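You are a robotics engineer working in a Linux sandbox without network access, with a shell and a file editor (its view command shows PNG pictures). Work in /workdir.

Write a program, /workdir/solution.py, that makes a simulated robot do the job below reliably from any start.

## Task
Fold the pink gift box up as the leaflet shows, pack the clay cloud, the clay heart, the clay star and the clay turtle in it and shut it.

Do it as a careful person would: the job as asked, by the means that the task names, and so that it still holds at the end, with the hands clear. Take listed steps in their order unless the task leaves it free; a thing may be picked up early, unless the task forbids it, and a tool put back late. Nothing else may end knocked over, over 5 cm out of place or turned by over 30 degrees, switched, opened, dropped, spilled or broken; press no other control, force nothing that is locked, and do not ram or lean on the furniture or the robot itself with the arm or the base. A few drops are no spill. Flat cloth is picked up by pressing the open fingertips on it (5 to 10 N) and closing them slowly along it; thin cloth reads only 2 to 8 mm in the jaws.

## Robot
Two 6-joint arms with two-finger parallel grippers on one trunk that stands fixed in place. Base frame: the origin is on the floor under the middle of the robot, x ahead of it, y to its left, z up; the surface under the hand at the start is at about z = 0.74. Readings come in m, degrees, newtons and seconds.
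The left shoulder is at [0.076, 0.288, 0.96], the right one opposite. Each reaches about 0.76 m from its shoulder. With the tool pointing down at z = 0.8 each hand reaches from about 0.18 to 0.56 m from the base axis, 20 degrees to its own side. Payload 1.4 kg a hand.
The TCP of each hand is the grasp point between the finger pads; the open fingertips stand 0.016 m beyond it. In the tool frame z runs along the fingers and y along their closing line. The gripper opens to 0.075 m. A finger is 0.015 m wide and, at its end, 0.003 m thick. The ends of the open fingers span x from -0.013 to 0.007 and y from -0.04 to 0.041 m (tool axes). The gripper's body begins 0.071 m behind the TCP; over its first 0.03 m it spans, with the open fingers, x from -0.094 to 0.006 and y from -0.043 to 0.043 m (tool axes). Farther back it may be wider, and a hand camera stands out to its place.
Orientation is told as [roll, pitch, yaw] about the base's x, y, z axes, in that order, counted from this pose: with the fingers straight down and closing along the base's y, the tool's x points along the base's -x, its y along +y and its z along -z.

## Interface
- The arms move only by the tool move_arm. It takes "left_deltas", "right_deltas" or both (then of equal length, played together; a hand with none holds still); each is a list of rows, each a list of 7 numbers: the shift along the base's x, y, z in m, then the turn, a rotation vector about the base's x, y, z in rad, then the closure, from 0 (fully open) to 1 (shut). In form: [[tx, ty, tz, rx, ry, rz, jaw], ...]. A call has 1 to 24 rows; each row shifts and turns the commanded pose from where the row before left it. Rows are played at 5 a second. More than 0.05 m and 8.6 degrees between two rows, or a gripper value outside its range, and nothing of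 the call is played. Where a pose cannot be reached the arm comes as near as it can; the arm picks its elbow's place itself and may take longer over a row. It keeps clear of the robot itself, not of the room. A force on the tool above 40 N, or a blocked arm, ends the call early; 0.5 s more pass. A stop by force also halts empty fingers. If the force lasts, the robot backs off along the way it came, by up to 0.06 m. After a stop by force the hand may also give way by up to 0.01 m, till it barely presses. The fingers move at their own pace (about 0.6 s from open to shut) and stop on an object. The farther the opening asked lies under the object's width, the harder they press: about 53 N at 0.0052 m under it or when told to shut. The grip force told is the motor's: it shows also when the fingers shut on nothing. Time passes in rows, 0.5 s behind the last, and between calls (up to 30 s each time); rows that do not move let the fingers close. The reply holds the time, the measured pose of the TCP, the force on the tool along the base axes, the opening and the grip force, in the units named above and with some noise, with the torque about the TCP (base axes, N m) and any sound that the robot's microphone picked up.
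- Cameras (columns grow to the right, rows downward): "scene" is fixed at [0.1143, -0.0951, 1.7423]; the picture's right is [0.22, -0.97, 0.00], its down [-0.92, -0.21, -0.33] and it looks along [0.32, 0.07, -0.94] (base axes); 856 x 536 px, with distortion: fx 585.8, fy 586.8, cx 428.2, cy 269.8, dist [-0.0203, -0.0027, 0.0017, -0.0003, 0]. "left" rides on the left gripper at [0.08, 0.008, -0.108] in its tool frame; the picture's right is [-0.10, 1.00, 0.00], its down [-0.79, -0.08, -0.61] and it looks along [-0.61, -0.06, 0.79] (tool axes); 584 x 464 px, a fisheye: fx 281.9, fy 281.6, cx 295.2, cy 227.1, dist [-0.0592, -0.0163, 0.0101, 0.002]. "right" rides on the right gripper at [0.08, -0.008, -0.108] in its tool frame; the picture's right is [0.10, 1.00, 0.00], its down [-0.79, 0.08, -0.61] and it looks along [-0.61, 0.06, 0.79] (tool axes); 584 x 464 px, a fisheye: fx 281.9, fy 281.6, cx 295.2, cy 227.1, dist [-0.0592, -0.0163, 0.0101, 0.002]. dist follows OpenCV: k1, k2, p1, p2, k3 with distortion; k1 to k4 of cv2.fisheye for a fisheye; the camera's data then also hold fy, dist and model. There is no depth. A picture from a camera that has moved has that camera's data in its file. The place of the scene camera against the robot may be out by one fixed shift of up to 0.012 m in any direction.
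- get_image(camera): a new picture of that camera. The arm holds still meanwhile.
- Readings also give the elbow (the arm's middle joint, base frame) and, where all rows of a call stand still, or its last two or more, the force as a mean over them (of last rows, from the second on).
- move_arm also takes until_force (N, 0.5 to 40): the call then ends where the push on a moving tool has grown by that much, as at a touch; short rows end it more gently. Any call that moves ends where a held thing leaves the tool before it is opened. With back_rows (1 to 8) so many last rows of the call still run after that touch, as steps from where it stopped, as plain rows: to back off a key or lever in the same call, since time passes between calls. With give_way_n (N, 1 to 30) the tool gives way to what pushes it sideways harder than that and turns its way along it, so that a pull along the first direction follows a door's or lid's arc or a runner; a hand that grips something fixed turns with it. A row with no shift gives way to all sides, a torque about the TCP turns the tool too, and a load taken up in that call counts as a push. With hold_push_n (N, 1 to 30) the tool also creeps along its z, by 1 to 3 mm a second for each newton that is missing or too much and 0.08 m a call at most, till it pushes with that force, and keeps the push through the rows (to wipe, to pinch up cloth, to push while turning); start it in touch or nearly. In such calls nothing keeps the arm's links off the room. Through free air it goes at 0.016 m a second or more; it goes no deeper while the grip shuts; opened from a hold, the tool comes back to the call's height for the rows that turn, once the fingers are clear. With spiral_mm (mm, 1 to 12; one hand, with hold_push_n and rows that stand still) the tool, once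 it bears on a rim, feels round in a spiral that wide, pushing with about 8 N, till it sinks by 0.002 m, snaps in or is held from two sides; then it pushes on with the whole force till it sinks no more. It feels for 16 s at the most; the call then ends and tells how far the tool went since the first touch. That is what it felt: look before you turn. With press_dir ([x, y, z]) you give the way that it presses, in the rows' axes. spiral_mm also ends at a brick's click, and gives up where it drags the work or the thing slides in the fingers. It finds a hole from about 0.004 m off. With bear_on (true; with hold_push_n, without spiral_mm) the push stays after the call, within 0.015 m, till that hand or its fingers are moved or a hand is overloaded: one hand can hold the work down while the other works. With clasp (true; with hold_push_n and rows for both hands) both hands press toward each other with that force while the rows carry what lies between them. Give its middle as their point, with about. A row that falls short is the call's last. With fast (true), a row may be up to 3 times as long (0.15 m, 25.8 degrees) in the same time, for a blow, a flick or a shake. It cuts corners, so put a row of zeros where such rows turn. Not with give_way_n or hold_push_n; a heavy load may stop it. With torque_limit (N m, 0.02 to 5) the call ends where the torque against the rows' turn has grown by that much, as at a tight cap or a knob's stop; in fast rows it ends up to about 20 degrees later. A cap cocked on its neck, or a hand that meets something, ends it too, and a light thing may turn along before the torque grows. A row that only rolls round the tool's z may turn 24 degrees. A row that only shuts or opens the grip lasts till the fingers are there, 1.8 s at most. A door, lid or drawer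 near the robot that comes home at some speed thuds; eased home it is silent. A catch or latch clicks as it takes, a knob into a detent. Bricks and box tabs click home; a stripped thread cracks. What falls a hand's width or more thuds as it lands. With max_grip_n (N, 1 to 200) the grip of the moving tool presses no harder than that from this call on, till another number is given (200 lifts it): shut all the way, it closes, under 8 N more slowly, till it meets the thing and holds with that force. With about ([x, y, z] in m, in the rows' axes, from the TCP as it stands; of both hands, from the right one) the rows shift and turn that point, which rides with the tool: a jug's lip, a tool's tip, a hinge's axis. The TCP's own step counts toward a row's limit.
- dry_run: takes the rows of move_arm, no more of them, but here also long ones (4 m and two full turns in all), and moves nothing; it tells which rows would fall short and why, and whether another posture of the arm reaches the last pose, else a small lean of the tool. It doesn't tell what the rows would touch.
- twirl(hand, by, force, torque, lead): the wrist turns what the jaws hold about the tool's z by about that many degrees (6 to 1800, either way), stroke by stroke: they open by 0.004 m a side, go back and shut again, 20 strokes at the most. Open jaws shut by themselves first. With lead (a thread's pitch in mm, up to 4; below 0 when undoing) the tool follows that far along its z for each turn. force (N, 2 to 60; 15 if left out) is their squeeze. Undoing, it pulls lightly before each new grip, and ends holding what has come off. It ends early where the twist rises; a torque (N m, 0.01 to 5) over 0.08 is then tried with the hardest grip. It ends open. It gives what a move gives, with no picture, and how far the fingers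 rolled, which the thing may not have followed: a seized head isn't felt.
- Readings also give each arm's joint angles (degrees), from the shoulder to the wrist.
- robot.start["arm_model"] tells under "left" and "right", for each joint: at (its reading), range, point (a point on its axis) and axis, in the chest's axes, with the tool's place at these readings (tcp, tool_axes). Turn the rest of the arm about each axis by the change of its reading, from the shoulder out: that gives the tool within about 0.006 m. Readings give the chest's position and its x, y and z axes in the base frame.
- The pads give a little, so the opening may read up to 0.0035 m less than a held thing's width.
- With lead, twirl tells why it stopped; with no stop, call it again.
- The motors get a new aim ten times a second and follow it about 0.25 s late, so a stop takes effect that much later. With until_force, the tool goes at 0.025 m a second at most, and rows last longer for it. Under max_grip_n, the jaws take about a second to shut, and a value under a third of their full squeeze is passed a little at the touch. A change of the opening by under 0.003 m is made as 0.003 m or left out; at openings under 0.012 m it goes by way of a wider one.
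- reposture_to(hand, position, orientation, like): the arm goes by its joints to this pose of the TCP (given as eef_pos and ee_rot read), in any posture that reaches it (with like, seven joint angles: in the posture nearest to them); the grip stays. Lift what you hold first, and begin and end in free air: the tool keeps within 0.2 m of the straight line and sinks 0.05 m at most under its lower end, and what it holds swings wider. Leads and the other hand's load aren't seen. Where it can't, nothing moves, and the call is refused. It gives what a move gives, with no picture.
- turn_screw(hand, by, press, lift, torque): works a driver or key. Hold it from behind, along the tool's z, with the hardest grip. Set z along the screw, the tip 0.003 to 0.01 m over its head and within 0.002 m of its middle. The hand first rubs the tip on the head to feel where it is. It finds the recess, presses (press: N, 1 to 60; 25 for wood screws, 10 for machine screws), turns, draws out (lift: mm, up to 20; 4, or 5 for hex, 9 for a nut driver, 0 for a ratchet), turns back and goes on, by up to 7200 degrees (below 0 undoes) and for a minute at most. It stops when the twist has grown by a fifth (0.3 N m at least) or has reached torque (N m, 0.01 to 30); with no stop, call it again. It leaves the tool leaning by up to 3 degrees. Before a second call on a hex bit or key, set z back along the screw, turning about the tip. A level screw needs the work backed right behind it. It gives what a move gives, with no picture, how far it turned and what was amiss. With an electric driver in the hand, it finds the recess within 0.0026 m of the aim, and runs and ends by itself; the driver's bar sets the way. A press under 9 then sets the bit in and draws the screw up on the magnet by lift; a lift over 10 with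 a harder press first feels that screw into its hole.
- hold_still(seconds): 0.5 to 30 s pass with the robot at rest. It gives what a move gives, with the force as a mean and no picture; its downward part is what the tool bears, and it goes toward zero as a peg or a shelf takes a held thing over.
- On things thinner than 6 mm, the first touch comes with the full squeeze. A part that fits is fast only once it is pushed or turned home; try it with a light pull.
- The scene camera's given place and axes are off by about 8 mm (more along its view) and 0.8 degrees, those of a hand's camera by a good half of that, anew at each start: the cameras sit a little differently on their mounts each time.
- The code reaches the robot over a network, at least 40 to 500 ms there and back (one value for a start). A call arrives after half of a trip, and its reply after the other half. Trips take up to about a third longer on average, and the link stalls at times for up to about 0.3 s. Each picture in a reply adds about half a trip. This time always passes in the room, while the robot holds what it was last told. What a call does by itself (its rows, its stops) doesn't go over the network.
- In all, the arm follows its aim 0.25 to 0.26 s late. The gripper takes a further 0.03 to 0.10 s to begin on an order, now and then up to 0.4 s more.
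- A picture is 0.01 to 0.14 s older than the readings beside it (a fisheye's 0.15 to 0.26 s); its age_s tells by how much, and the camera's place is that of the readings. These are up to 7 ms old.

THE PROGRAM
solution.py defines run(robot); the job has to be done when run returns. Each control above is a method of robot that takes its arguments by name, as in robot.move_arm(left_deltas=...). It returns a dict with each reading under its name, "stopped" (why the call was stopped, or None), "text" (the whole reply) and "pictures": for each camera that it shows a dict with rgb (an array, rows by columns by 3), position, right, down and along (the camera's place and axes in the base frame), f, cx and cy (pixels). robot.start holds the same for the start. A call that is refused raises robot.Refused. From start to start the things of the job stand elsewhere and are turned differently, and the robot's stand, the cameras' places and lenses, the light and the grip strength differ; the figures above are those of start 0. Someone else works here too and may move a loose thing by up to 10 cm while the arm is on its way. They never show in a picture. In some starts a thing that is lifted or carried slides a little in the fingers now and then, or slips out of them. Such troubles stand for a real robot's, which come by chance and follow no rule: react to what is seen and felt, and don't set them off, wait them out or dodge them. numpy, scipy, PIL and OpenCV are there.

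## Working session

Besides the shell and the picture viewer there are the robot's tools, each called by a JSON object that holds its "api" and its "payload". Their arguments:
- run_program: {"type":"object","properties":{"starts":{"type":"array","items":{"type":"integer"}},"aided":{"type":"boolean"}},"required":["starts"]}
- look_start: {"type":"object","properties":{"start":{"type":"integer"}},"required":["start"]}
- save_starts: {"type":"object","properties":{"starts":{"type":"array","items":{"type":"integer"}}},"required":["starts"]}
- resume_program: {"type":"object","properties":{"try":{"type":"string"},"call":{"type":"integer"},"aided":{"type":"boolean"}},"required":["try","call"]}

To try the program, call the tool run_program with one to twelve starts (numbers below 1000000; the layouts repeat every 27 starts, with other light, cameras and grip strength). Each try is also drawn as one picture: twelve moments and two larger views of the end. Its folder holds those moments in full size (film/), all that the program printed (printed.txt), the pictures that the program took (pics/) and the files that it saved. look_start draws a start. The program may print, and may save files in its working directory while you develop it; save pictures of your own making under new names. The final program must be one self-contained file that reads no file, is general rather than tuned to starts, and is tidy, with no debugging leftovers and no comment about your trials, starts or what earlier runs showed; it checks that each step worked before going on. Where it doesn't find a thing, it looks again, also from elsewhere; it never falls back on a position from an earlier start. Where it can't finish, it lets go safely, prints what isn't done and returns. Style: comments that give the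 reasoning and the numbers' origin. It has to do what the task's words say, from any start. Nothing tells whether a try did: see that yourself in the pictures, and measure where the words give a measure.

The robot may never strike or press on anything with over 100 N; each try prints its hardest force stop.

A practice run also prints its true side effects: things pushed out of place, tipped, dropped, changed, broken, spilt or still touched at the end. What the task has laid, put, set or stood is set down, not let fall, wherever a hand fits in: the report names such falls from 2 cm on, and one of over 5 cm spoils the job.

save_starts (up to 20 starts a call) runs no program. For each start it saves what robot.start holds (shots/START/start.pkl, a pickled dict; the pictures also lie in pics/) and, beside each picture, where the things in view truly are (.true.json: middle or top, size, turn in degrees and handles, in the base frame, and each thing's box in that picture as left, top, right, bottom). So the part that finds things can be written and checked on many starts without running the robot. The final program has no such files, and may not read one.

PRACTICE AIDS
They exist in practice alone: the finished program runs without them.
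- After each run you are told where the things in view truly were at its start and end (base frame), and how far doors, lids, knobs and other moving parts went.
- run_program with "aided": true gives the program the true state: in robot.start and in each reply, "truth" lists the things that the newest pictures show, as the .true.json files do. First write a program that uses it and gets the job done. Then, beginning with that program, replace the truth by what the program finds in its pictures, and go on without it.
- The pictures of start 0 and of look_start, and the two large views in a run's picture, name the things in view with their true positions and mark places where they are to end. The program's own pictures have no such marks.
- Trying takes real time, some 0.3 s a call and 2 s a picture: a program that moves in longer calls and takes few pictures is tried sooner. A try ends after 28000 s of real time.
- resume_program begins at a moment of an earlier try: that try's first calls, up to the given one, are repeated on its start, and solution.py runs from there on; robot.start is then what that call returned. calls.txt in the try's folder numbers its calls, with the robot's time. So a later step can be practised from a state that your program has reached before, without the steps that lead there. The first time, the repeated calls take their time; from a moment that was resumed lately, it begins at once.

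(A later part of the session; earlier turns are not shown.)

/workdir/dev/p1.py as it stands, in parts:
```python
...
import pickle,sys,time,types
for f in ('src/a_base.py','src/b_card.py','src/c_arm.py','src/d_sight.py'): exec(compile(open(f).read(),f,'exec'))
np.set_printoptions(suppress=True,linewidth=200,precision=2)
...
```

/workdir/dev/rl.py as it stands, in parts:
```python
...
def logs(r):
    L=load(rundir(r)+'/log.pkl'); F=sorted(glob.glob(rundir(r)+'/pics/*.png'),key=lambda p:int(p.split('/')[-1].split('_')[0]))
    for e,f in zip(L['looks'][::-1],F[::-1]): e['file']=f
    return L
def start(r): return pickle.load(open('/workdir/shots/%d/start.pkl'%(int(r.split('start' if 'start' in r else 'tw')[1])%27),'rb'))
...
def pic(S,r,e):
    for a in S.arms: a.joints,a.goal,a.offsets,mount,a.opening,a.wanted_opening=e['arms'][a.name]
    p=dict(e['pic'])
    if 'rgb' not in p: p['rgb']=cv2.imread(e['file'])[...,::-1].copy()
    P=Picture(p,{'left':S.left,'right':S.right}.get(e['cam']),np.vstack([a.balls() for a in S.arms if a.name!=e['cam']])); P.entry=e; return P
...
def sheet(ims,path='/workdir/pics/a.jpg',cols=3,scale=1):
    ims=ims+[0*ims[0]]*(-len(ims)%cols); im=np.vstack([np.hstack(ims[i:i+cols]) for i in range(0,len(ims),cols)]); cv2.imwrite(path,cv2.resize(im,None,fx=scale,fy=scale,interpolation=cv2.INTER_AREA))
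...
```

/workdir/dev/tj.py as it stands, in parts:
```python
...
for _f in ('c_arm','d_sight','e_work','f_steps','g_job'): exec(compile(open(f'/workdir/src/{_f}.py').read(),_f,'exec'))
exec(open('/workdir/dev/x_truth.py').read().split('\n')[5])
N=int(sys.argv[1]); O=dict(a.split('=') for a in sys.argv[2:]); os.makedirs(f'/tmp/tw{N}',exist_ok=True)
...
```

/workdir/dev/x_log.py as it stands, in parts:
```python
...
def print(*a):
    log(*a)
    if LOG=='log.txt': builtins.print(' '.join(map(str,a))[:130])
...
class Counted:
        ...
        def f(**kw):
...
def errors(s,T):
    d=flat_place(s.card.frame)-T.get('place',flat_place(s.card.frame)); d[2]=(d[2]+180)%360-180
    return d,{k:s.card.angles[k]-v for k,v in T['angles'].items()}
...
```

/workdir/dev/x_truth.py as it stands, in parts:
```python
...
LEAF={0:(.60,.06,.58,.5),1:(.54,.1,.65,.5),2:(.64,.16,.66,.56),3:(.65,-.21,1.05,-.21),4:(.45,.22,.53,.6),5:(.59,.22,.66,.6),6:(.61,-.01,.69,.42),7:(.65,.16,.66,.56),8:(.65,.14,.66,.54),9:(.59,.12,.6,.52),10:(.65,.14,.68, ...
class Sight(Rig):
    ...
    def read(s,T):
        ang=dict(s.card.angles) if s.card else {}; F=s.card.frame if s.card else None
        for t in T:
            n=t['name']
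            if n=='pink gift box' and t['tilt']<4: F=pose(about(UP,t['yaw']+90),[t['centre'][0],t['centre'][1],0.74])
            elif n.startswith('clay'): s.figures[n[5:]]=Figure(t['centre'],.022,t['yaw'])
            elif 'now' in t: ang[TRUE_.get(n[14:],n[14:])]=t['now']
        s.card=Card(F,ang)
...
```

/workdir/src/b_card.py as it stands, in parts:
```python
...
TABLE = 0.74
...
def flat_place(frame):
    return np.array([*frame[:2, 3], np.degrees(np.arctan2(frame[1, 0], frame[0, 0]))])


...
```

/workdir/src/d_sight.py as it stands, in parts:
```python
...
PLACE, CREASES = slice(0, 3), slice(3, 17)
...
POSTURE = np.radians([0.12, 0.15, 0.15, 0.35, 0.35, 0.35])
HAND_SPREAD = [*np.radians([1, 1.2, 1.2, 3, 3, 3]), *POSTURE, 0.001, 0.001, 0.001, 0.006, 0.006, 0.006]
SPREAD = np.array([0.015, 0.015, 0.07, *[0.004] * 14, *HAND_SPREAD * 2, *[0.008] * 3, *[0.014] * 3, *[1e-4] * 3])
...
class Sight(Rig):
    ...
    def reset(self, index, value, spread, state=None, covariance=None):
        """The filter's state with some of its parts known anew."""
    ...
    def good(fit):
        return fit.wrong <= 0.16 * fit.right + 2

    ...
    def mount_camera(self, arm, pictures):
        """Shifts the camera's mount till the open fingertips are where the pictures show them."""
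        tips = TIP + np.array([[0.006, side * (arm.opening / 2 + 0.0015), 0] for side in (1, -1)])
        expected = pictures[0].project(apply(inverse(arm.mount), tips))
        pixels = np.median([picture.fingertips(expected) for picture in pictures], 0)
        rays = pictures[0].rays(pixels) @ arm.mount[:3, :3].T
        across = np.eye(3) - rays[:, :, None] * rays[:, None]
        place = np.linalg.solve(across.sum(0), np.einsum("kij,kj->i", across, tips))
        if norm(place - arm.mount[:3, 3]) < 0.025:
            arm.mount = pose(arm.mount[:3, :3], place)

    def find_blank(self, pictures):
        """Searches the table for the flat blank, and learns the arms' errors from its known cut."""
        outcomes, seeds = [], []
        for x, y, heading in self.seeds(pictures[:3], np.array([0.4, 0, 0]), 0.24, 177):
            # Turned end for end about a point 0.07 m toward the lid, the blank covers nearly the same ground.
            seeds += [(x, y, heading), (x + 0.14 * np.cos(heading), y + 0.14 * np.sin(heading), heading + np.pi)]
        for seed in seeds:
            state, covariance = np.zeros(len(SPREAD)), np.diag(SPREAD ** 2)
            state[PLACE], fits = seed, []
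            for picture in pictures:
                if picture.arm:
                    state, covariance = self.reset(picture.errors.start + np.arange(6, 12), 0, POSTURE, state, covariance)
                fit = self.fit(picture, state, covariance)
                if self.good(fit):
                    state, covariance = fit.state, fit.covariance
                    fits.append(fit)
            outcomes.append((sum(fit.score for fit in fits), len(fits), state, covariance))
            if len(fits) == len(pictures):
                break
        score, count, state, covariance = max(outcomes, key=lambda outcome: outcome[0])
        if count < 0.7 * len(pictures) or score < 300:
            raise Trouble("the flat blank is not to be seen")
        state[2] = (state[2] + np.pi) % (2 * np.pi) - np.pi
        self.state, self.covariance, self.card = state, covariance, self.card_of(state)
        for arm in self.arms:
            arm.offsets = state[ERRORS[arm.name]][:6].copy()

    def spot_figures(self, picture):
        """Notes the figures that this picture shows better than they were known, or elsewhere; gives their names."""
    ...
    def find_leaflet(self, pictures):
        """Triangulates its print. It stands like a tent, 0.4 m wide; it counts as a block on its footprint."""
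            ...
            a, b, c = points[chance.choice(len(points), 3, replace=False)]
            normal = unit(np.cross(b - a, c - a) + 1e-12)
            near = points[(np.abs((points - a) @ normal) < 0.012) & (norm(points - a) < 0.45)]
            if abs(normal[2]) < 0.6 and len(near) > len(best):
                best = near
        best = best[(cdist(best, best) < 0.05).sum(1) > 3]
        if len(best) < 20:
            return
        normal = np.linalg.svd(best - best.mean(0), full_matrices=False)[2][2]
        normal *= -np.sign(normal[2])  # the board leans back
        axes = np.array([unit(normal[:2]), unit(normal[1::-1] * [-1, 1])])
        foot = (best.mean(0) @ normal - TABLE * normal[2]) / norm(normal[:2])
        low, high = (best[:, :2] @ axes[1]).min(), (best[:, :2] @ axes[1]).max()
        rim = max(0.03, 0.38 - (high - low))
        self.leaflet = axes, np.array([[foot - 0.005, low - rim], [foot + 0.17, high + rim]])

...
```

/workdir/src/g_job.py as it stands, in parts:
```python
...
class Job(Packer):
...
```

```bash
cd /workdir; echo == 22; awk '/BAD/{c++} c<2' /tmp/tw22/log.txt | tail -14 | cut -c1-190; echo == 11; head -40 /tmp/tw11/log.txt | grep -v look | cut -c1-200; echo == 26; grep -v look /tmp/tw26/log.txt | head -40 | cut -c1-200; cat dev/twin.py | cut -c1-260
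```

```text
== 22
   look 504 l ok 0/0 [0 1 0] rim=89-13 lfe=90-4 rfe=90-4
   look 518 l ok 125/5 [0 3 0] rim=89-13 lfe=90-4 rfe=90-4
  state [ 0.369 -0.04  65.601] front=90 rim=76 inner=90 back=42 flap=91 ls=90 lfe=86 lbe=89 lw=85 rs=89 rfe=86 rbe=91 rw=83
  figs heart [327 -44][-1  2] star [408 -19][-3  3] turtle [341 373][-2  0] cloud [389 -74][-2  2]
STEP 518 t=920 packing the turtle
   look 522 l ok 140/0 [0 2 0] rim=89-13 lfe=90-4 rfe=90-4
   look 536 l ok 109/1 [0 2 0] rim=89-14 lfe=90-4 rfe=90-4
  state [ 0.369 -0.041 65.54 ] front=90 rim=75 inner=90 back=41 flap=92 ls=90 lfe=86 lbe=90 lw=85 rs=89 rfe=86 rbe=91 rw=83
STEP 536 t=950 shutting the lid
   plan  left [ 0.41 -0.   75.54] score 0.50 ('front', 0.15) 1.0s
   look 541 r ok 157/6 [0 1 0] rim=89-14 lfe=90-4 rfe=90-4
Trouble in shutting the lid: the right hand has no hold of the card
   at 544 [('shut', 374), ('bring', 326), ('check_grip', 279)]
   look 551 s BAD 0/169 x16 [-345   82  112] tilt 104 rim=89-14 flap=84+7 ls=43+47 lfe=7+78 lbe=7+83 lw=80+5 rs=52+38 rfe=0+86 rbe=2+89
== 11
STEP 0 t=0 finding the things
  state [ 0.321 -0.081  8.026] 
  figs heart [404 299][-1 -2] star [ 621 -192][-4  2] turtle [ 692 -259][-5  0] cloud [435 137][-2 -1]
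  survey [-1.  0.  0.] leaflet [0.53 0.07 0.57 0.5 ] left_end 0.41 [[0.0, 0.3, 0.3, -0.2, -0.2, -0.4], [0.1, -0.1, 0.1, -1.1, 1.0, -0.5]]
STEP 41 t=64 putting the cloud aside
  state [ 0.321 -0.081  8.028] 
  figs heart [402 302][-3  1] star [ 621 -192][-4  2] turtle [ 692 -259][-5  0] cloud [264 404][-1 -3]
STEP 54 t=82 putting the star aside
  state [ 0.322 -0.081  7.972] 
  figs heart [402 302][-3  1] star [264 286][ 0 -4] turtle [ 691 -255][-6  4] cloud [264 404][-1 -3]
STEP 70 t=114 putting the star aside
  state [ 0.322 -0.081  8.05 ] 
  figs heart [402 302][-3  1] star [339 410][-2  0] turtle [ 691 -255][-6  4] cloud [265 407][0 0]
STEP 85 t=141 putting the turtle aside
  state [ 0.322 -0.081  8.047] 
  figs heart [402 302][-3  1] star [339 410][-2  0] turtle [264 286][ 0 -3] cloud [265 407][0 0]
STEP 100 t=168 putting the turtle aside
  state [ 0.322 -0.081  8.079] 
  figs heart [403 303][-2  2] star [341 410][0 0] turtle [414 410][-3  0] cloud [265 407][0 0]
STEP 115 t=195 raising the first side
Trouble in raising the first side: no way to reach it
   at 115 [('first_side', 128), ('choose', 61), ('choose', 201)]
  state [ 0.322 -0.081  8.065] 
  figs heart [403 301][-2  0] star [344 400][  3 -10] turtle [414 409][-3 -1] cloud [263 406][-2 -1]
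STEP 127 t=218 raising the first side
Trouble in raising the first side: no way to reach it
   at 127 [('first_side', 128), ('choose', 61), ('choose', 201)]
== 26
STEP 0 t=0 finding the things
  state [ 0.341 -0.169  4.998] 
  figs heart [406 122][-1 -1] star [ 390 -389][-1  5] turtle [ 700 -395][-4  1] cloud [345  31][ 1 -1]
  survey [-0.  0. -0.] leaflet [ 0.56 -0.06  0.5   0.37] left_end 0.31 [[-0.4, -0.6, 0.0, 1.4, 1.0, -0.6], [-0.0, -0.1, 0.6, 0.1, 0.2, 0.2]]
STEP 41 t=63 putting the heart aside
  state [ 0.341 -0.169  5.012] 
  figs heart [264 314][ 0 -1] star [ 390 -389][-1  5] turtle [ 700 -395][-4  1] cloud [346  35][2 3]
STEP 54 t=81 putting the cloud aside
  state [ 0.341 -0.169  5.051] 
  figs heart [265 314][ 1 -1] star [ 390 -389][-1  5] turtle [ 700 -395][-4  1] cloud [339 314][ 0 -2]
STEP 69 t=106 putting the star aside
  state [ 0.341 -0.169  5.085] 
  figs heart [265 314][ 1 -1] star [265 237][ 3 -5] turtle [ 700 -395][-4  1] cloud [339 314][ 0 -2]
STEP 84 t=134 putting the turtle aside
Trouble in putting the turtle aside: the turtle is not in the right hand
   at 94 [('<lambda>', 191), ('put_aside', 99), ('carry', 69), ('check_figure', 82)]
  state [ 0.342 -0.17   5.175] 
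  figs heart [405 122][-2 -1] star [ 389 -393][-2  1] turtle [ 699 -395][-5  1] cloud [343  32][-1  0]
STEP 113 t=43 putting the heart aside
  state [ 0.342 -0.17   5.206] 
  figs heart [264 314][-1 -1] star [ 389 -393][-2  1] turtle [ 699 -395][-5  1] cloud [344  35][0 3]
STEP 126 t=60 putting the cloud aside
  state [ 0.343 -0.173  6.186] 
  figs heart [265 314][ 0 -1] star [ 389 -393][-2  1] turtle [ 699 -395][-5  1] cloud [340 312][-1 -2]
STEP 140 t=84 putting the star aside
  state [ 0.349 -0.164  4.656] 
  figs heart [265 314][ 0 -1] star [265 236][ 3 -5] turtle [ 699 -395][-5  1] cloud [340 312][-1 -2]
STEP 155 t=111 putting the turtle aside
  state [ 0.343 -0.164  4.911] 
  figs heart [265 314][ 0 -1] star [265 236][ 3 -5] turtle [387 261][-5 -2] cloud [340 312][-1 -2]
STEP 170 t=141 raising the first side
   plan  right [ 0.34 -0.16  4.91] score 0.74 (None, 0.06) 0.3s
  state [ 0.348 -0.17   5.336] rs=8
  figs heart [262 312][-3 -3] star [260 238][-2 -3] turtle [388 261][-4 -2] cloud [338 312][-3 -2]
STEP 191 t=182 raising the first side
   plan  right [ 0.35 -0.17  5.34] score 0.59 (None, 0.06) 0.3s
  state [ 0.348 -0.169  5.268] rs=8
  figs heart [262 312][-3 -3] star [260 238][-2 -3] turtle [388 261][-4 -2] cloud [338 312][-3 -2]
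STEP 210 t=214 raising the first side
   plan  right [ 0.35 -0.17  5.27] score 0.66 (None, 0.11) 0.2s
"""My own rough physics model of the cell, for planning and logic tests only."""
import os; os.environ.setdefault('OMP_NUM_THREADS','1')
import pickle, json, mujoco
for _f in ('src/a_base.py','src/b_card.py'): exec(open('/workdir/'+_f).read())
GAINS=np.array([80,80,80,10,10,10.]); LAG=np.radians([0.3,0.55,0.55,0.4,0.42,0.38])
TRUE={'front':'front wall','rim':'wall top','inner':'inner wall','back':'back wall','flap':'lid flap','left wing':'left lid wing','right wing':'right lid wing'}
FIG={'cloud':((.053,.031),(150,185,225)),'heart':((.038,.038),(200,35,45)),'star':((.039,.038),(225,175,30)),'turtle':((.032,.038),(40,120,50))}
LEN={'front':155,'rim':80,'inner':80,'back':155,'lid':146,'flap':134}
def fm(a): return ' '.join('%.6g'%x for x in np.ravel(a))
def quat(R): q=Rotation.from_matrix(R).as_quat(); return fm([q[3],*q[:3]])
def layout(n):
    T={}
    for c in ('scene','left','right'):
        for t in json.load(open(f'/workdir/shots/{n%27}/pics/000_{c}.true.json'))['things']: T[t['name']]=t
    return T
class Refused(Exception): pass
class Twin:
    Refused=Refused
    def __init__(s,n,box=None,angles=None,err=1.0,mu=.4,fmu=.62,cmu=.35,seed=None,figs=None,stiff=1.0,keep=.6):
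        s.layout=n%27; s.rng=rng=np.random.default_rng(n if seed is None else seed); s.keep=keep
        st=pickle.load(open(f'/workdir/shots/{n%27}/start.pkl','rb')); T=layout(n); s.st=st
        b=T['pink gift box']; box=pose(about(UP,b['yaw']+90),[*b['centre'][:2],.74]) if box is None else box
        s.H=('left','right'); s.ch={h:Chain(st['arm_model'][h],np.array(st['chest position'])) for h in s.H}
        s.off={h:rng.normal(size=6)*np.radians([.12,.12,.12,.35,.35,.35])*err for h in s.H}
        s.cmd={h:pose(Rotation.from_euler('xyz',st[h+'_ee_rot'],degrees=True).as_matrix()@TOOL_DOWN,st[h+'_eef_pos']) for h in s.H}
        s.mount={h:inverse(s.cmd[h])@View(st['pictures'][h]).frame for h in s.H}
        s.mount_true={h:s.mount[h]@pose(turn(rng.normal(size=3)*.004*min(err,1.5)),rng.normal(size=3)*.0015*min(err,1.5)) for h in s.H}
        A='';W='';X='';act=''
        for sg in (1,-1):
            A+=f'<mesh name="f{sg}" vertex="{fm([(x,sg*y,z) for z,x0,y1 in ((.016,-.009,.003),(-.06,-.085,.025)) for x in (x0,.006) for y in (0,y1)])}"/>'
        for i,h in enumerate(s.H):
            q=s.ch[h].solve(s.cmd[h])[0]+s.off[h]; tool,pts,axes=s.ch[h].forward(q); piv=[s.ch[h].foot+[0,0,.92],*pts,pts[3]]
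            ct=f'contype="{2<<i}" conaffinity="{1|(4>>i)|8}"'
            for j in range(6):
                g=f'<geom name="{h} link{j}" type="capsule" fromto="{fm(piv[j])} {fm(piv[j+1])}" size=".03" mass="0" {ct} rgba=".9 .9 .9 1"/>' if j in(1,2,3) else ''
                W+=f'<body name="{h}{j}" gravcomp="1"><inertial pos="{fm(piv[j])}" mass="{[.5,1,.8,.4,.3,.2][j]}" diaginertia=".001 .001 .001"/><joint name="{h}{j}" pos="{fm(piv[j])}" axis="{fm(axes[j])}" ref="{q[j]}" damping="{[6,6,6,1,1,.8][j]}" armature="{[
                act+=f'<position joint="{h}{j}" kp="{GAINS[j]}"/>'
            W+=f'<body name="{h}" pos="{fm(tool[:3,3])}" quat="{quat(tool[:3,:3])}" gravcomp="1"><geom name="{h} body" type="box" pos="-.044 0 -.086" size=".05 .043 .015" mass=".3" {ct}/><geom name="{h} motor" type="cylinder" pos="-.044 0 -.14" size=".03 .04" 
            for sg in (1,-1): W+=f'<body name="{h}f{sg}" gravcomp="1"><joint name="{h}f{sg}" type="slide" axis="0 {sg} 0" range="0 .0378" damping="60" armature=".5"/><geom name="{h} finger{sg}" type="mesh" mesh="f{sg}" mass=".05" priority="2" solimp=".998 .999
            W+='</body>'*7; act+=f'<motor joint="{h}f1"/>'; X+=f'<joint joint1="{h}f1" joint2="{h}f-1" solref=".004 1" solimp=".999 .9999 .001"/>'
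        def panel(name):
            nonlocal A
            p=PANELS[name]; o=p.outline[[0,1,-2,-1]] if name=='inner' else p.outline
            A+=f'<mesh name="{name}" vertex="{fm([(*v,z) for v in o for z in (0,CARD)])}"/>'; area=cv2.contourArea(o.astype('float32'))
            ct='contype="1" conaffinity="15" rgba=".8 .45 .5 1"'; lo,hi=o.min(0),o.max(0)
            g=f'<geom name="{name}" type="box" pos="{fm([*(lo+hi)/2,CARD/2])}" size="{fm([*(hi-lo)/2,CARD/2])}"' if abs(area-np.prod(hi-lo))<1e-6 else f'<geom name="{name}" type="mesh" mesh="{name}"'
            g+=f' mass="{area*.33}" friction="{cmu}" {ct}/>'
            if name=='inner': g+=''.join(f'<geom name="tab{k}" type="box" pos="-.1885 {k*.0415} .0014" size=".0012 .016 .0014" mass="0" friction="{cmu}" {ct}/>' for k in (1,-1))
            j=f'<joint name="{name}" pos="{fm(p.crease)}" axis="{fm(p.axis)}" damping="{.004 if "ear" not in name else .0015}" armature="1e-4" range="-1.6 3.08" frictionloss=".002"/>' if p.parent else '<joint name="box" type="free" armature="2e-5"/>'
            at='' if p.parent else f'pos="{fm(box[:3,3])}" quat="{quat(box[:3,:3])}"'
            return f'<body name="{name}" {at}>{j}{g}'+''.join(panel(k) for k in NAMES if PANELS[k].parent==name)+'</body>'
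        W+=panel('floor')
        for k,((a,b_),c) in FIG.items():
            t=T['clay '+k]; at=figs[k] if figs else (*t['centre'][:2],t['yaw'])
            A+=f'<mesh name="{k}" vertex="{fm([(a/2*np.cos(u)*f,b_/2*np.sin(u)*f,z) for u in np.arange(10)*np.pi/5 for z,f in ((-.009,.92),(0,1),(.009,.75))])}"/>'
            W+=f'<body name="{k}" pos="{at[0]} {at[1]} .7492" quat="{quat(about(UP,at[2]))}"><joint type="free" armature="1e-4" damping="2e-3"/><geom name="{k}" type="mesh" mesh="{k}" mass=".02" friction=".6" contype="8" conaffinity="15" rgba="{fm(np.array(c)/
        ex=''.join(f'<exclude body1="{a}" body2="{b}"/>' for a,b in [('front','inner')]+[('floor',f'{k} {e} ear') for k in ('left','right') for e in ('front','back')])
        s.m=m=mujoco.MjModel.from_xml_string(f'<mujoco><compiler angle="radian" boundmass="1e-5" boundinertia="1e-9"/><option timestep=".002" integrator="implicitfast" cone="elliptic" impratio="20" noslip_iterations="2" iterations="30" tolerance="1e-7"><flag m
        s.d=d=mujoco.MjData(m)
        s.qa={h:np.array([m.joint(f'{h}{j}').qposadr[0] for j in range(6)]) for h in s.H}; s.va={h:np.array([m.joint(f'{h}{j}').dofadr[0] for j in range(6)]) for h in s.H}; s.fa={h:m.joint(h+'f1').qposadr[0] for h in s.H}
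        for h in s.H: d.qpos[s.fa[h]]=d.qpos[m.joint(h+'f-1').qposadr[0]]=.0375
        s.jid=np.array([m.joint(k).id for k in FOLDS]); s.ja=m.jnt_qposadr[s.jid]
        s.M=np.array([.24*stiff*LEN.get(k,158 if 'side' in k else 140 if 'wing' in k else 52)/158 for k in FOLDS])
        s.p=np.zeros(len(FOLDS)); s.deep=s.p.copy(); s.latched=False; s.heard=[]
        for k,a in (angles or {}).items():
            i=FOLDS.index(k); a,rest=a if isinstance(a,tuple) else (a,a); d.qpos[s.ja[i]]=np.radians(a); s.p[i]=rest; s.deep[i]=rest
        s.target={h:d.qpos[s.qa[h]].copy() for h in s.H}; s.filt={h:s.target[h].copy() for h in s.H}
        s.jaw={h:.075 for h in s.H}; s.jf=dict(s.jaw); s.grip={h:53. for h in s.H}; s.hits={}; s.last={}; s.film=[]; s.calls=0; s.peak=0
        s.run(.3); s.start=s.reply()|{'arm_model':st['arm_model'],'chest position':st['chest position'],'pictures':st['pictures'],'truth':s.truth()}; s.render=False
    def angles(s): return dict(zip(FOLDS,np.degrees(s.d.qpos[s.ja]).round(1).tolist()))
    def frame(s,name='floor'): b=s.d.body(name); return pose(b.xmat.reshape(3,3),b.xpos)
    def run(s,t):
        m,d=s.m,s.d
        for _ in range(int(round(t/.01))):
            for i,h in enumerate(s.H):
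                s.filt[h]+=(s.target[h]-s.filt[h])*.1; d.ctrl[7*i:7*i+6]=s.filt[h]
                s.jf[h]+=np.clip(s.jaw[h]-(.005 if s.jaw[h]<1e-4 else 0)-s.jf[h],-.0012,.0012)
                d.ctrl[7*i+6]=2*np.clip((s.jf[h]-2*d.qpos[s.fa[h]])*6000,-s.grip[h],53)
            q=np.degrees(d.qpos[s.ja]); s.deep=np.maximum(s.deep,abs(s.p)); w=13+.52*s.deep; s.p+=(np.clip(s.p,q-w,q+w)-s.p)*.005/1.52; s.p=np.clip(s.p,q-w*1.3,q+w*1.3); k=s.M/np.radians(w); p=s.p.copy()
            if not s.latched and q[0]>84 and abs(q[1]+q[2]-180)<7 and q[1]>80:
                s.latched=True; s.heard.append('click, click'); 
                for g in ('tab1','tab-1'): m.geom(g).contype=m.geom(g).conaffinity=0
            if s.latched: p[:3]=90.5,89,91; k[:3]=8,2,2
            m.qpos_spring[s.ja]=np.radians(p); m.jnt_stiffness[s.jid]=k; mujoco.mj_step(m,d,5)
    def contacts(s,least=.3,table=False):
        out={}; f=np.zeros(6)
        for i in range(s.d.ncon):
            mujoco.mj_contactForce(s.m,s.d,i,f); k=tuple(s.m.geom(g).name for g in s.d.contact[i].geom)
            out[k]=out.get(k,0)+f[0]
        return {'|'.join(k):round(float(v),1) for k,v in out.items() if v>least and (table or 'table' not in k or 'finger' in k[1])}
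    def joints(s,h): return s.d.qpos[s.qa[h]]-s.off[h]
    def reading(s,h): return s.ch[h].forward(s.joints(h))[0]
    def force(s,h):
        q=s.d.qpos[s.qa[h]]; tcp=s.ch[h].forward(q)[0][:3,3]; J=s.ch[h].jacobian(q,tcp).T; ax=s.ch[h].forward(q)[2]
        return -np.linalg.lstsq(np.vstack([J,ax.T]).T,-s.d.qfrc_constraint[s.va[h]],rcond=1e-3)[0][:3]
    def opening(s,h):
        o=2*s.d.qpos[s.fa[h]]; held=sum(v for c,v in s.contacts(1).items() if h+' finger' in c and c.count('finger')==1 and 'table' not in c)>2
        return round(max(o,.0023 if held else 0),4)
    def reply(s,stopped=None):
        r={'stopped':stopped,'clock':s.d.time,'text':'','pictures':{}}
        if s.heard: r['heard']=', '.join(s.heard); s.heard=[]
        for h in s.H:
            T=s.reading(h); r.update({h+'_eef_pos':T[:3,3].round(4),h+'_ee_rot':Rotation.from_matrix(T[:3,:3]@TOOL_DOWN).as_euler('xyz',degrees=True).round(1),h+'_opening':s.opening(h),h+'_contact_force':s.force(h).round(1).tolist(),h+'_gripper_force':abs(s.d.
        return r
    def move_arm(s,max_grip_n=None,**k):
        rows={h:np.array(k.pop(h+'_deltas')) for h in s.H if h+'_deltas' in k}; assert not k,k; s.calls+=1; why=None
        for h,r in rows.items():
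            assert 1<=len(r)<=24 and np.linalg.norm(r[:,:3],axis=1).max()<=.05 and np.linalg.norm(r[:,3:6],axis=1).max()<=.1501 and 0<=r[:,6].min() and r[:,6].max()<=1
            if max_grip_n: s.grip[h]=min(53,max_grip_n)
        s.run(.2)
        for i in range(len(next(iter(rows.values())))):
            for half in (0,1):
                for h,r in rows.items():
                    T=s.cmd[h]; s.cmd[h]=pose(turn(r[i,3:6]/2)@T[:3,:3],T[:3,3]+r[i,:3]/2); q,sp=s.ch[h].solve(s.cmd[h]); s.jaw[h]=.075*(1-r[i,6])
                    if sp<-3.5 or (np.minimum(q-s.ch[h].low,s.ch[h].high-q).min()<-.02): why=f'row {i}: {h} out of reach'
                    s.target[h]=np.clip(q,s.ch[h].low,s.ch[h].high)+s.off[h]
                s.run(.1)
            for c,v in s.contacts(.5).items():
                if any(w in c for w in ('link','body','motor','cam','stalk','stand')) or c.count('finger')==2 and 'left f' in c and 'right f' in c or 'finger' not in c and any(f in c for f in FIG) and 'floor' not in c: s.hits.setdefault(c,(s.calls,v))
            for h in rows:
                F0=s.last.get(h,0); s.last[h]=np.linalg.norm(s.force(h)); F=min(F0,s.last[h]); s.peak=max(s.peak,F)
                if F>42: why=f'stopped in row {i} ({h} hand): force {s.force(h).round()} q={np.degrees(s.joints(h)).round()}'
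            if why:
                for h in rows: s.cmd[h]=s.reading(h); s.target[h]=s.d.qpos[s.qa[h]].copy()
                break
        s.run(.5); s.film.append((s.calls,s.d.qpos.copy())); return s.reply(why)
    def hold_still(s,seconds): s.calls+=1; s.run(min(seconds,7)); s.d.time+=max(0,seconds-7); s.film.append((s.calls,s.d.qpos.copy())); return s.reply()
    def dry_run(s,**k): s.calls+=1; return {'text':'every row'}
    def truth(s):
        F=s.frame(); out=[{'name':'pink gift box','centre':apply(F,[0,0,.0014]).round(3).tolist(),'yaw':round(np.degrees(np.arctan2(F[1,0],F[0,0]))-90),'tilt':round(np.degrees(np.arccos(min(1,F[2,2]))))}]
        out+=[{'name':'pink gift box '+TRUE.get(k,k),'now':a} for k,a in s.angles().items()]
        for k in FIG: F=s.frame(k); out.append({'name':'clay '+k,'centre':F[:3,3].round(3).tolist(),'yaw':round(np.degrees(np.arctan2(F[1,0],F[0,0])))})
        return out
    def get_image(s,camera):
        s.calls+=1; s.d.time+=.6; p=dict(s.st['pictures'][camera])
        if camera!='scene':
            F=s.reading(camera)@s.mount[camera]; p.update(position=F[:3,3],right=F[:3,0],down=F[:3,1],along=F[:3,2])
        if s.render: p['rgb']=s.render(s,camera,p)
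        return {'pictures':{camera:p},'truth':s.truth()}
    def shot(s,az,el,at=None,size=.5,px=300,qpos=None):
        """orthographic sketch; az = direction looked along, in degrees from +x"""
        m=s.m; d=mujoco.MjData(m); d.qpos[:]=s.d.qpos if qpos is None else qpos; mujoco.mj_kinematics(m,d); mujoco.mj_comPos(m,d)
        at=d.body('floor').xpos+[0,0,.07]+d.body('floor').xmat.reshape(3,3)[:,0]*.04 if at is None else np.array(at)
        R=about(UP,az)@about(LEFT,el); eye=at-R[:,0]*1.5; g=(np.arange(px)/px-.5)*size/1.5
        v=unit(R[:,0]-g[None,:,None]*R[:,1]-g[:,None,None]*R[:,2]).reshape(-1,3); ids=np.zeros(len(v),'int32'); dist=np.zeros(len(v)); nr=np.zeros(3*len(v))
        m.geom('stand').group=5; mujoco.mj_multiRay(m,d,eye,v.ravel(),np.array([1,1,1,1,1,0],'uint8'),True,-1,ids,dist,nr,len(v),5); m.geom('stand').group=0
        nr=nr.reshape(-1,3); c=m.geom_rgba[ids,:3]*(.6+.4*np.abs(nr@unit([.3,.5,.8])))[:,None]; c[m.geom_rgba[ids,0]==np.float32(.2)]+=.2; c[ids<0]=1
        im=(c.reshape(px,px,3)[...,::-1]*255).clip(0,255).astype('uint8'); I=ids.reshape(px,px); im[:-1][I[1:]!=I[:-1]]=0; im[:,:-1][I[:,1:]!=I[:,:-1]]=0
        return im
    def sheet(s,path,calls=None,views=((60,30),),cols=5,**k):
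        fr=[f for f in s.film if calls is None or f[0] in calls] or [(0,None)]
        if len(fr)*len(views)>20: fr=[fr[i] for i in np.linspace(0,len(fr)-1,20//len(views)).round().astype(int)]
        ims=[]
        for c,q in fr:
            for az,el in views:
                im=s.shot(az,el,qpos=q,**k); cv2.putText(im,str(c),(3,14),0,.5,(255,0,0),1); ims.append(im)
        ims+=[0*ims[0]]*(-len(ims)%cols); cv2.imwrite(path,np.vstack([np.hstack(ims[i:i+cols]) for i in range(0,len(ims),cols)]))
```

```bash
cd /workdir; cat > dev/c3.py <<'E'
exec(open('/workdir/dev/rl.py').read())
import json
def survey(n,run='038'):
    r='%s_start%d'%(run,n); L=logs(r); st=start(r); S=Job(types.SimpleNamespace(start=st)); E=L['looks'][:13]
    P=[]
    for e in E:
        P.append(pic(S,r,e))
    for a in S.arms: a.opening=.075; S.mount_camera(a,[p for p in P if p.arm is a])
    T=dict(E[0]['truth']); T['figs']={}
    for e in E: T['figs'].update(e['truth']['figs'])
    return S,P,T
for n in map(int,sys.argv[1:]):
    S,P,T=survey(n); t=time.time(); S.find_blank(P[:2]+P[7:]+P[2:7])
    for p in P: S.spot_figures(p)
    S.find_leaflet(P)
    print(n,'card',((flat_place(S.card.frame)-T['place'])*[1e3,1e3,1]).round(1),'sd',(np.sqrt(np.diag(S.covariance)[:2])*1e3).round(1),*['%s%s'%(k[:2],((f.place-T['figs'][k])[:2]*1e3).round().astype(int)) for k,f in S.figures.items()],*[np.degrees(a.offsets).round(1) for a in S.arms],'%.0fs'%(time.time()-t))
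E
(python3 dev/c3.py 0 5 11 > /tmp/a.txt &  python3 dev/c3.py 14 22 26 > /tmp/b.txt; wait); cat /tmp/a.txt /tmp/b.txt; python3 dev/c2.py | grep off+mount | cut -c1-220
```

```text
0 card [-5.9 -4.1 -1.3] sd [1.9 2. ] he[-4 -6] st[-16  -5] tu[-17 -11] cl[ -7 -10] [-0.7 -0.5  0.6 -0.1 -0.3 -1. ] [-1.3  0.2  0.2  3.   0.4  3.9] 6s
5 card [ 6.7 -2.3 -0.4] sd [1.9 2.1] he[ 5 -9] st[ 6 -4] tu[-5  4] cl[ 2 -9] [ 0.6 -0.1 -0.3 -0.5  0.6 -5.1] [-0.2 -0.5  0.5 -1.4  0.6 -1.2] 11s
11 card [16.  -2.6 -0.6] sd [2. 2.] he[ 19 -13] st[ 10 -10] tu[  6 -12] cl[18 -6] [-1.  -0.7  0.  -4.3 -1.3 -1.7] [-1.5 -0.3 -0.2 -1.9 -0.5  2.6] 5s
14 card [-8.  12.7  1.7] sd [1.9 2.1] he[-25  14] st[-6 22] tu[-12  29] cl[-19  16] [ 3.7  1.4 -0.7  7.2  0.8  0.2] [ 1.7 -1.   1.2 -0.9 -0.6  2.4] 6s
22 card [-2.3 -1.4 -0.3] sd [1.8 2.3] he[1 1] st[-12  -6] tu[-3 -4] cl[-6 -3] [-1.6 -0.1 -0.3  0.1 -3.1  0.3] [ 0.6 -0.   0.1  1.2  2.4 -0.4] 5s
26 card [3.9 5.8 0.9] sd [2.  2.2] he[-11   7] st[ 3 16] tu[ 2 11] cl[-2  8] [ 1.4  0.5 -0.4  2.7 -0.1  1.3] [ 0.8 -0.7  0.4 -1.1 -0.4  0.5] 6s
0 off+mount rms mm [1.09 1.56 1.33] deg [0.19 0.11 0.22] | -0.7 -0.4 0.5 0.3 -0.2 -0.7 3.0 1.1 -1.9 -0.1 -0.7 -0.1 | -0.6 -0.0 0.6 2.6 0.8 4.7 0.8 -2.8 -1.0 -0.3 0.2 0.2
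5 off+mount rms mm [0.46 0.79 1.42] deg [0.11 0.11 0.16] | 0.3 -0.6 1.1 -1.3 0.4 -5.6 2.0 2.2 -5.8 -0.4 -0.1 -0.2 | 0.3 -0.9 1.3 -1.7 0.7 -0.9 0.8 -0.3 -1.9 -0.1 -0.3 -0.0
11 off+mount rms mm [0.84 1.11 1.58] deg [0.14 0.1  0.16] | -1.3 -1.0 0.5 -4.2 -1.3 -2.0 2.5 2.2 -3.4 -0.2 -0.3 -0.2 | -1.0 -0.4 0.1 -2.2 -0.4 2.9 2.0 -1.1 -2.2 0.1 0.1 0.2
14 off+mount rms mm [1.32 2.11 1.55] deg [0.19 0.11 0.25] | 3.9 2.4 -1.8 7.7 0.8 -0.1 4.8 0.6 -0.7 0.5 -0.2 -0.0 | 1.7 -0.6 1.1 -1.3 -0.3 2.1 2.0 -1.2 -3.7 -0.4 -0.2 0.1
22 off+mount rms mm [0.82 1.75 0.73] deg [0.14 0.08 0.21] | -1.3 0.5 0.0 -0.9 -3.3 0.3 0.3 1.0 -6.3 -0.2 0.5 -0.0 | 0.5 0.4 0.3 0.4 2.6 -0.2 -0.1 0.2 -3.3 -0.1 0.3 -0.0
26 off+mount rms mm [1.45 1.46 1.07] deg [0.23 0.18 0.16] | 1.7 1.4 -1.0 3.2 0.2 1.9 0.9 -1.6 -3.3 -0.4 -0.2 0.1 | 0.7 -0.6 0.5 -1.1 -0.3 0.7 3.4 -1.5 -3.1 -0.1 -0.6 0.1
```

```bash
cd /workdir; python3 - <<'E'
import re
p='src/d_sight.py'; s=open(p).read()
s=s.replace("np.radians([1, 1.2, 1.2, 3, 3, 3]), *POSTURE, 0.001, 0.001, 0.001, 0.006, 0.006, 0.006]","np.radians([1.8, 1.2, 1.2, 3.3, 3, 3]), *POSTURE, *[0.0013] * 3, *[0.006] * 3]")
s=s.replace("(arm.opening / 2 + 0.0015), 0]","(arm.opening / 2 + 0.0025), 0]")
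old=s[s.index("        for seed in seeds:\n            state, covariance = np.zeros"):s.index("        if count < 0.7 * len(pictures)")]
new='''        for seed in seeds:
            outcomes.append(self.fit_all(pictures, self.reset(PLACE, seed, 0, 0 * SPREAD)[0]))
            if outcomes[-1][1] == len(pictures):
                break
        # The first pictures were searched with little known, so they are gone through once more.
        score, count, state, covariance = self.fit_all(pictures, max(outcomes, key=lambda outcome: outcome[0])[2])
'''
s=s.replace(old,new)
s=s.replace('''    def find_blank(self, pictures):''','''    def fit_all(self, pictures, state):
        """Learns anew from these pictures; gives their score, how many of them fit, and the filter's state."""
        covariance, fits = np.diag(SPREAD ** 2), []
        for picture in pictures:
            if picture.arm:
                state, covariance = self.reset(picture.errors.start + np.arange(6, 12), 0, POSTURE, state, covariance)
            fit = self.fit(picture, state, covariance)
            if self.good(fit):
                state, covariance = fit.state, fit.covariance
                fits.append(fit)
        return sum(fit.score for fit in fits), len(fits), state, covariance

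    def find_blank(self, pictures):''')
open(p,'w').write(s)
E
(python3 dev/c3.py 0 5 11 > /tmp/a.txt &  python3 dev/c3.py 14 22 26 > /tmp/b.txt; wait); cat /tmp/a.txt /tmp/b.txt
```

```text
0 card [-7.5 -5.4 -1.6] sd [1.9 2.1] he[-4 -6] st[-19  -7] tu[-23  -5] cl[ -6 -11] [-1.2 -0.1  0.3 -0.2 -0.5 -1.1] [-1.2  0.4  0.5  2.6  0.6  4.2] 6s
5 card [ 5.8 -2.9 -0.4] sd [1.9 2.2] he[ 5 -8] st[ 5 -5] tu[-5  3] cl[ 2 -9] [ 0.3  0.3 -0.4 -0.7  0.4 -5.3] [-0.  -0.4  0.7 -1.8  0.8 -1. ] 10s
11 card [16.  -3.9 -0.8] sd [2.  2.1] he[ 20 -13] st[ 10 -12] tu[  6 -15] cl[18 -8] [-1.4 -0.2 -0.3 -4.6 -1.6 -1.9] [-1.5 -0.1 -0.  -2.4 -0.3  2.7] 6s
14 card [-10.3  18.1   2.5] sd [1.8 2.2] he[-27  20] st[-5 30] tu[-13  40] cl[-22  22] [ 4.2  1.5 -0.2  7.2  0.8  0.1] [ 2.7 -0.3  0.9 -1.3 -0.4  2.6] 7s
22 card [-3.7 -2.9 -0.5] sd [1.8 2.4] he[1 0] st[-14  -8] tu[-6 -6] cl[-5 -5] [-2.   0.2 -0.3 -0.2 -3.4  0.1] [ 0.6 -0.1  0.5  0.8  2.6 -0.2] 6s
26 card [2.8 8.  1.3] sd [2.  2.3] he[-11  10] st[ 3 19] tu[ 3 15] cl[-4 10] [ 1.6  0.5  0.   2.5 -0.1  1.2] [ 1.4 -0.3  0.3 -1.4 -0.2  0.5] 8s
```

```bash
cd /workdir; python3 - <<'E'
p='src/d_sight.py'; s=open(p).read()
s=s.replace('''        # The first pictures were searched with little known, so they are gone through once more.
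        score, count, state, covariance = self.fit_all(pictures, max(outcomes, key=lambda outcome: outcome[0])[2])
''','''        score, count, state, covariance = max(outcomes, key=lambda outcome: outcome[0])
''')
open(p,'w').write(s)
E
cat > /tmp/t.py <<'E'
sys_argv=[]
import sys; sys.argv=sys.argv[:1]
exec(open('/workdir/dev/c3.py').read())
ims=[]
for n in (5,14):
    S,P,T=survey(n)
    ims+=[cv2.resize(P[i].rgb[...,::-1],(584,464)) for i in (0,5,6,11)]
sheet(ims,cols=4,scale=.7)
E
python3 /tmp/t.py
```

```text
(no output)
```

View /workdir/pics/a.jpg

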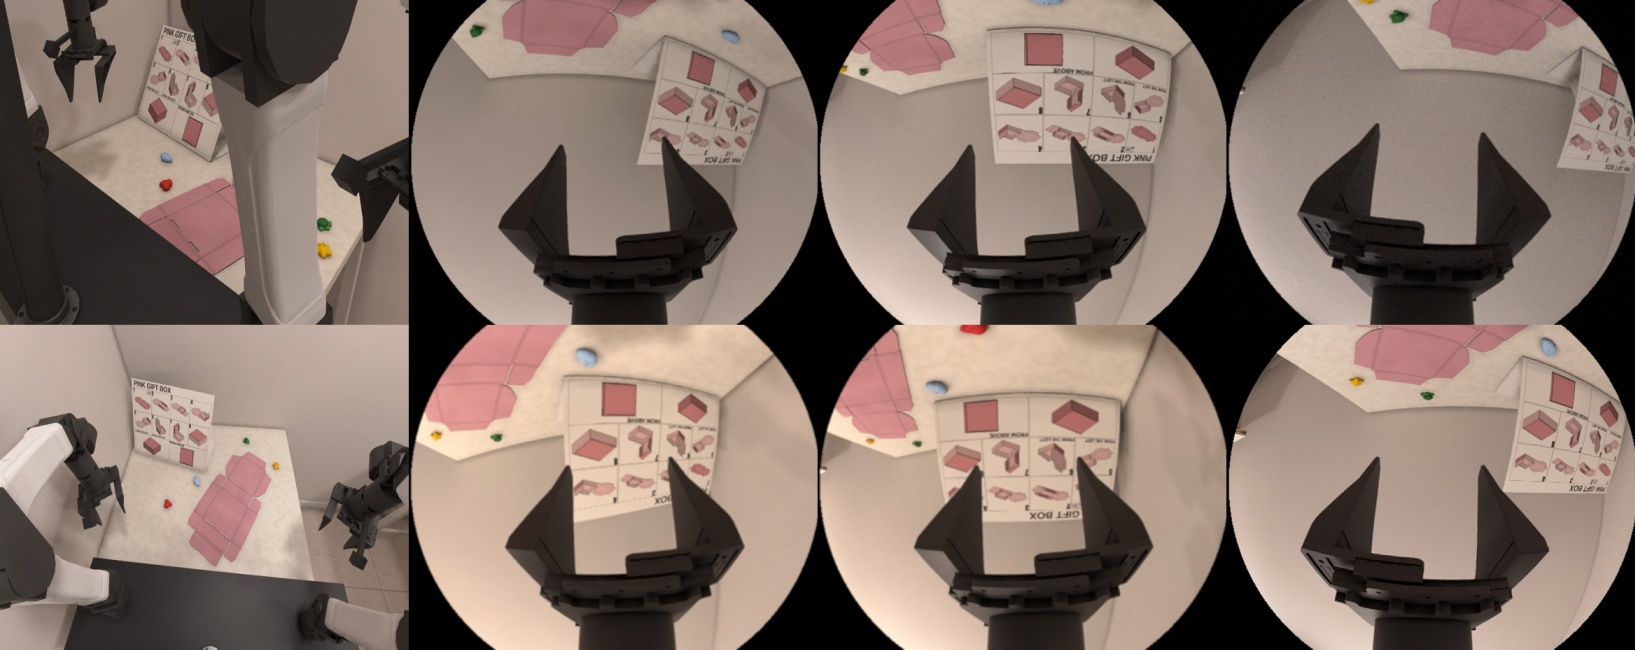

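```bash
cd /workdir; cat > /tmp/t.py <<'E'
import sys; A=list(map(int,sys.argv[1:])); sys.argv=sys.argv[:1]
exec(open('/workdir/dev/c3.py').read())
exec(open('/workdir/dev/x_truth.py').read().split('\n')[5])
src=open('/workdir/src/d_sight.py').read().replace("        normal = np.linalg.svd(best","        globals()['BEST']=best; globals()['ALL']=points\n        normal = np.linalg.svd(best")
ns=dict(globals()); exec(src,ns)
for n in A:
    S,P,T=survey(n); S.find_blank(P[:2]+P[7:]+P[2:7]); ns['Sight'].find_leaflet(S,P); B=ns['BEST']; ax,b=S.leaflet
    u=np.sort(B[:,:2]@ax[1]); print(n,len(ns['ALL']),len(B),'ends',(np.array([b[0],[b[0,0],b[1,1]]])@ax).ravel(),LEAF[n],'u',u[[0,1,2,3,5,10]],u[[-10,-5,-3,-2,-1]],'z',np.percentile(B[:,2]-TABLE,[0,50,100]), 'low pts',B[np.argsort(B[:,:2]@ax[1])[:3]].round(2).tolist())
E
(python3 /tmp/t.py 0 5 11 > /tmp/a.txt &  python3 /tmp/t.py 14 22 26 > /tmp/b.txt; wait); cat /tmp/a.txt /tmp/b.txt
```

```text
0 1503 1152 ends [0.58 0.   0.56 0.48] (0.6, 0.06, 0.58, 0.5) u [0.01 0.01 0.01 0.02 0.02 0.03] [0.41 0.42 0.43 0.43 0.43] z [0.02 0.14 0.27] low pts [[0.64, 0.03, 0.83], [0.63, 0.03, 0.83], [0.63, 0.03, 0.83]]
5 808 374 ends [0.56 0.17 0.6  0.64] (0.59, 0.22, 0.66, 0.6) u [0.24 0.24 0.25 0.25 0.25 0.25] [0.62 0.65 0.65 0.65 0.66] z [0.02 0.12 0.27] low pts [[0.71, 0.19, 0.98], [0.69, 0.19, 0.95], [0.68, 0.19, 0.92]]
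11 1847 1042 ends [0.54 0.02 0.58 0.54] (0.55, 0.08, 0.58, 0.48) u [0.09 0.1  0.12 0.13 0.13 0.13] [0.54 0.55 0.55 0.55 0.56] z [0.02 0.14 0.27] low pts [[0.61, 0.04, 0.84], [0.62, 0.04, 0.85], [0.61, 0.07, 0.84]]
14 1004 650 ends [0.54 0.05 0.63 0.54] (0.61, 0.04, 0.66, 0.44) u [0.18 0.18 0.18 0.2  0.2  0.2 ] [0.6  0.62 0.62 0.62 0.62] z [0.02 0.11 0.28] low pts [[0.61, 0.07, 0.85], [0.66, 0.06, 0.96], [0.61, 0.07, 0.85]]
22 1765 1193 ends [ 0.64 -0.01  0.59  0.48] (0.63, 0.02, 0.6, 0.42) u [-0.04 -0.03 -0.03 -0.03 -0.03 -0.03] [0.38 0.38 0.39 0.39 0.39] z [0.02 0.13 0.27] low pts [[0.73, 0.03, 0.89], [0.73, 0.03, 0.89], [0.68, 0.03, 0.82]]
26 2137 1559 ends [ 0.58 -0.04  0.5   0.45] (0.57, -0.04, 0.52, 0.36) u [-0.1  -0.1  -0.09 -0.09 -0.08 -0.08] [0.32 0.33 0.33 0.33 0.33] z [0.02 0.12 0.27] low pts [[0.64, 0.0, 0.82], [0.64, 0.0, 0.83], [0.66, 0.02, 0.87]]
```

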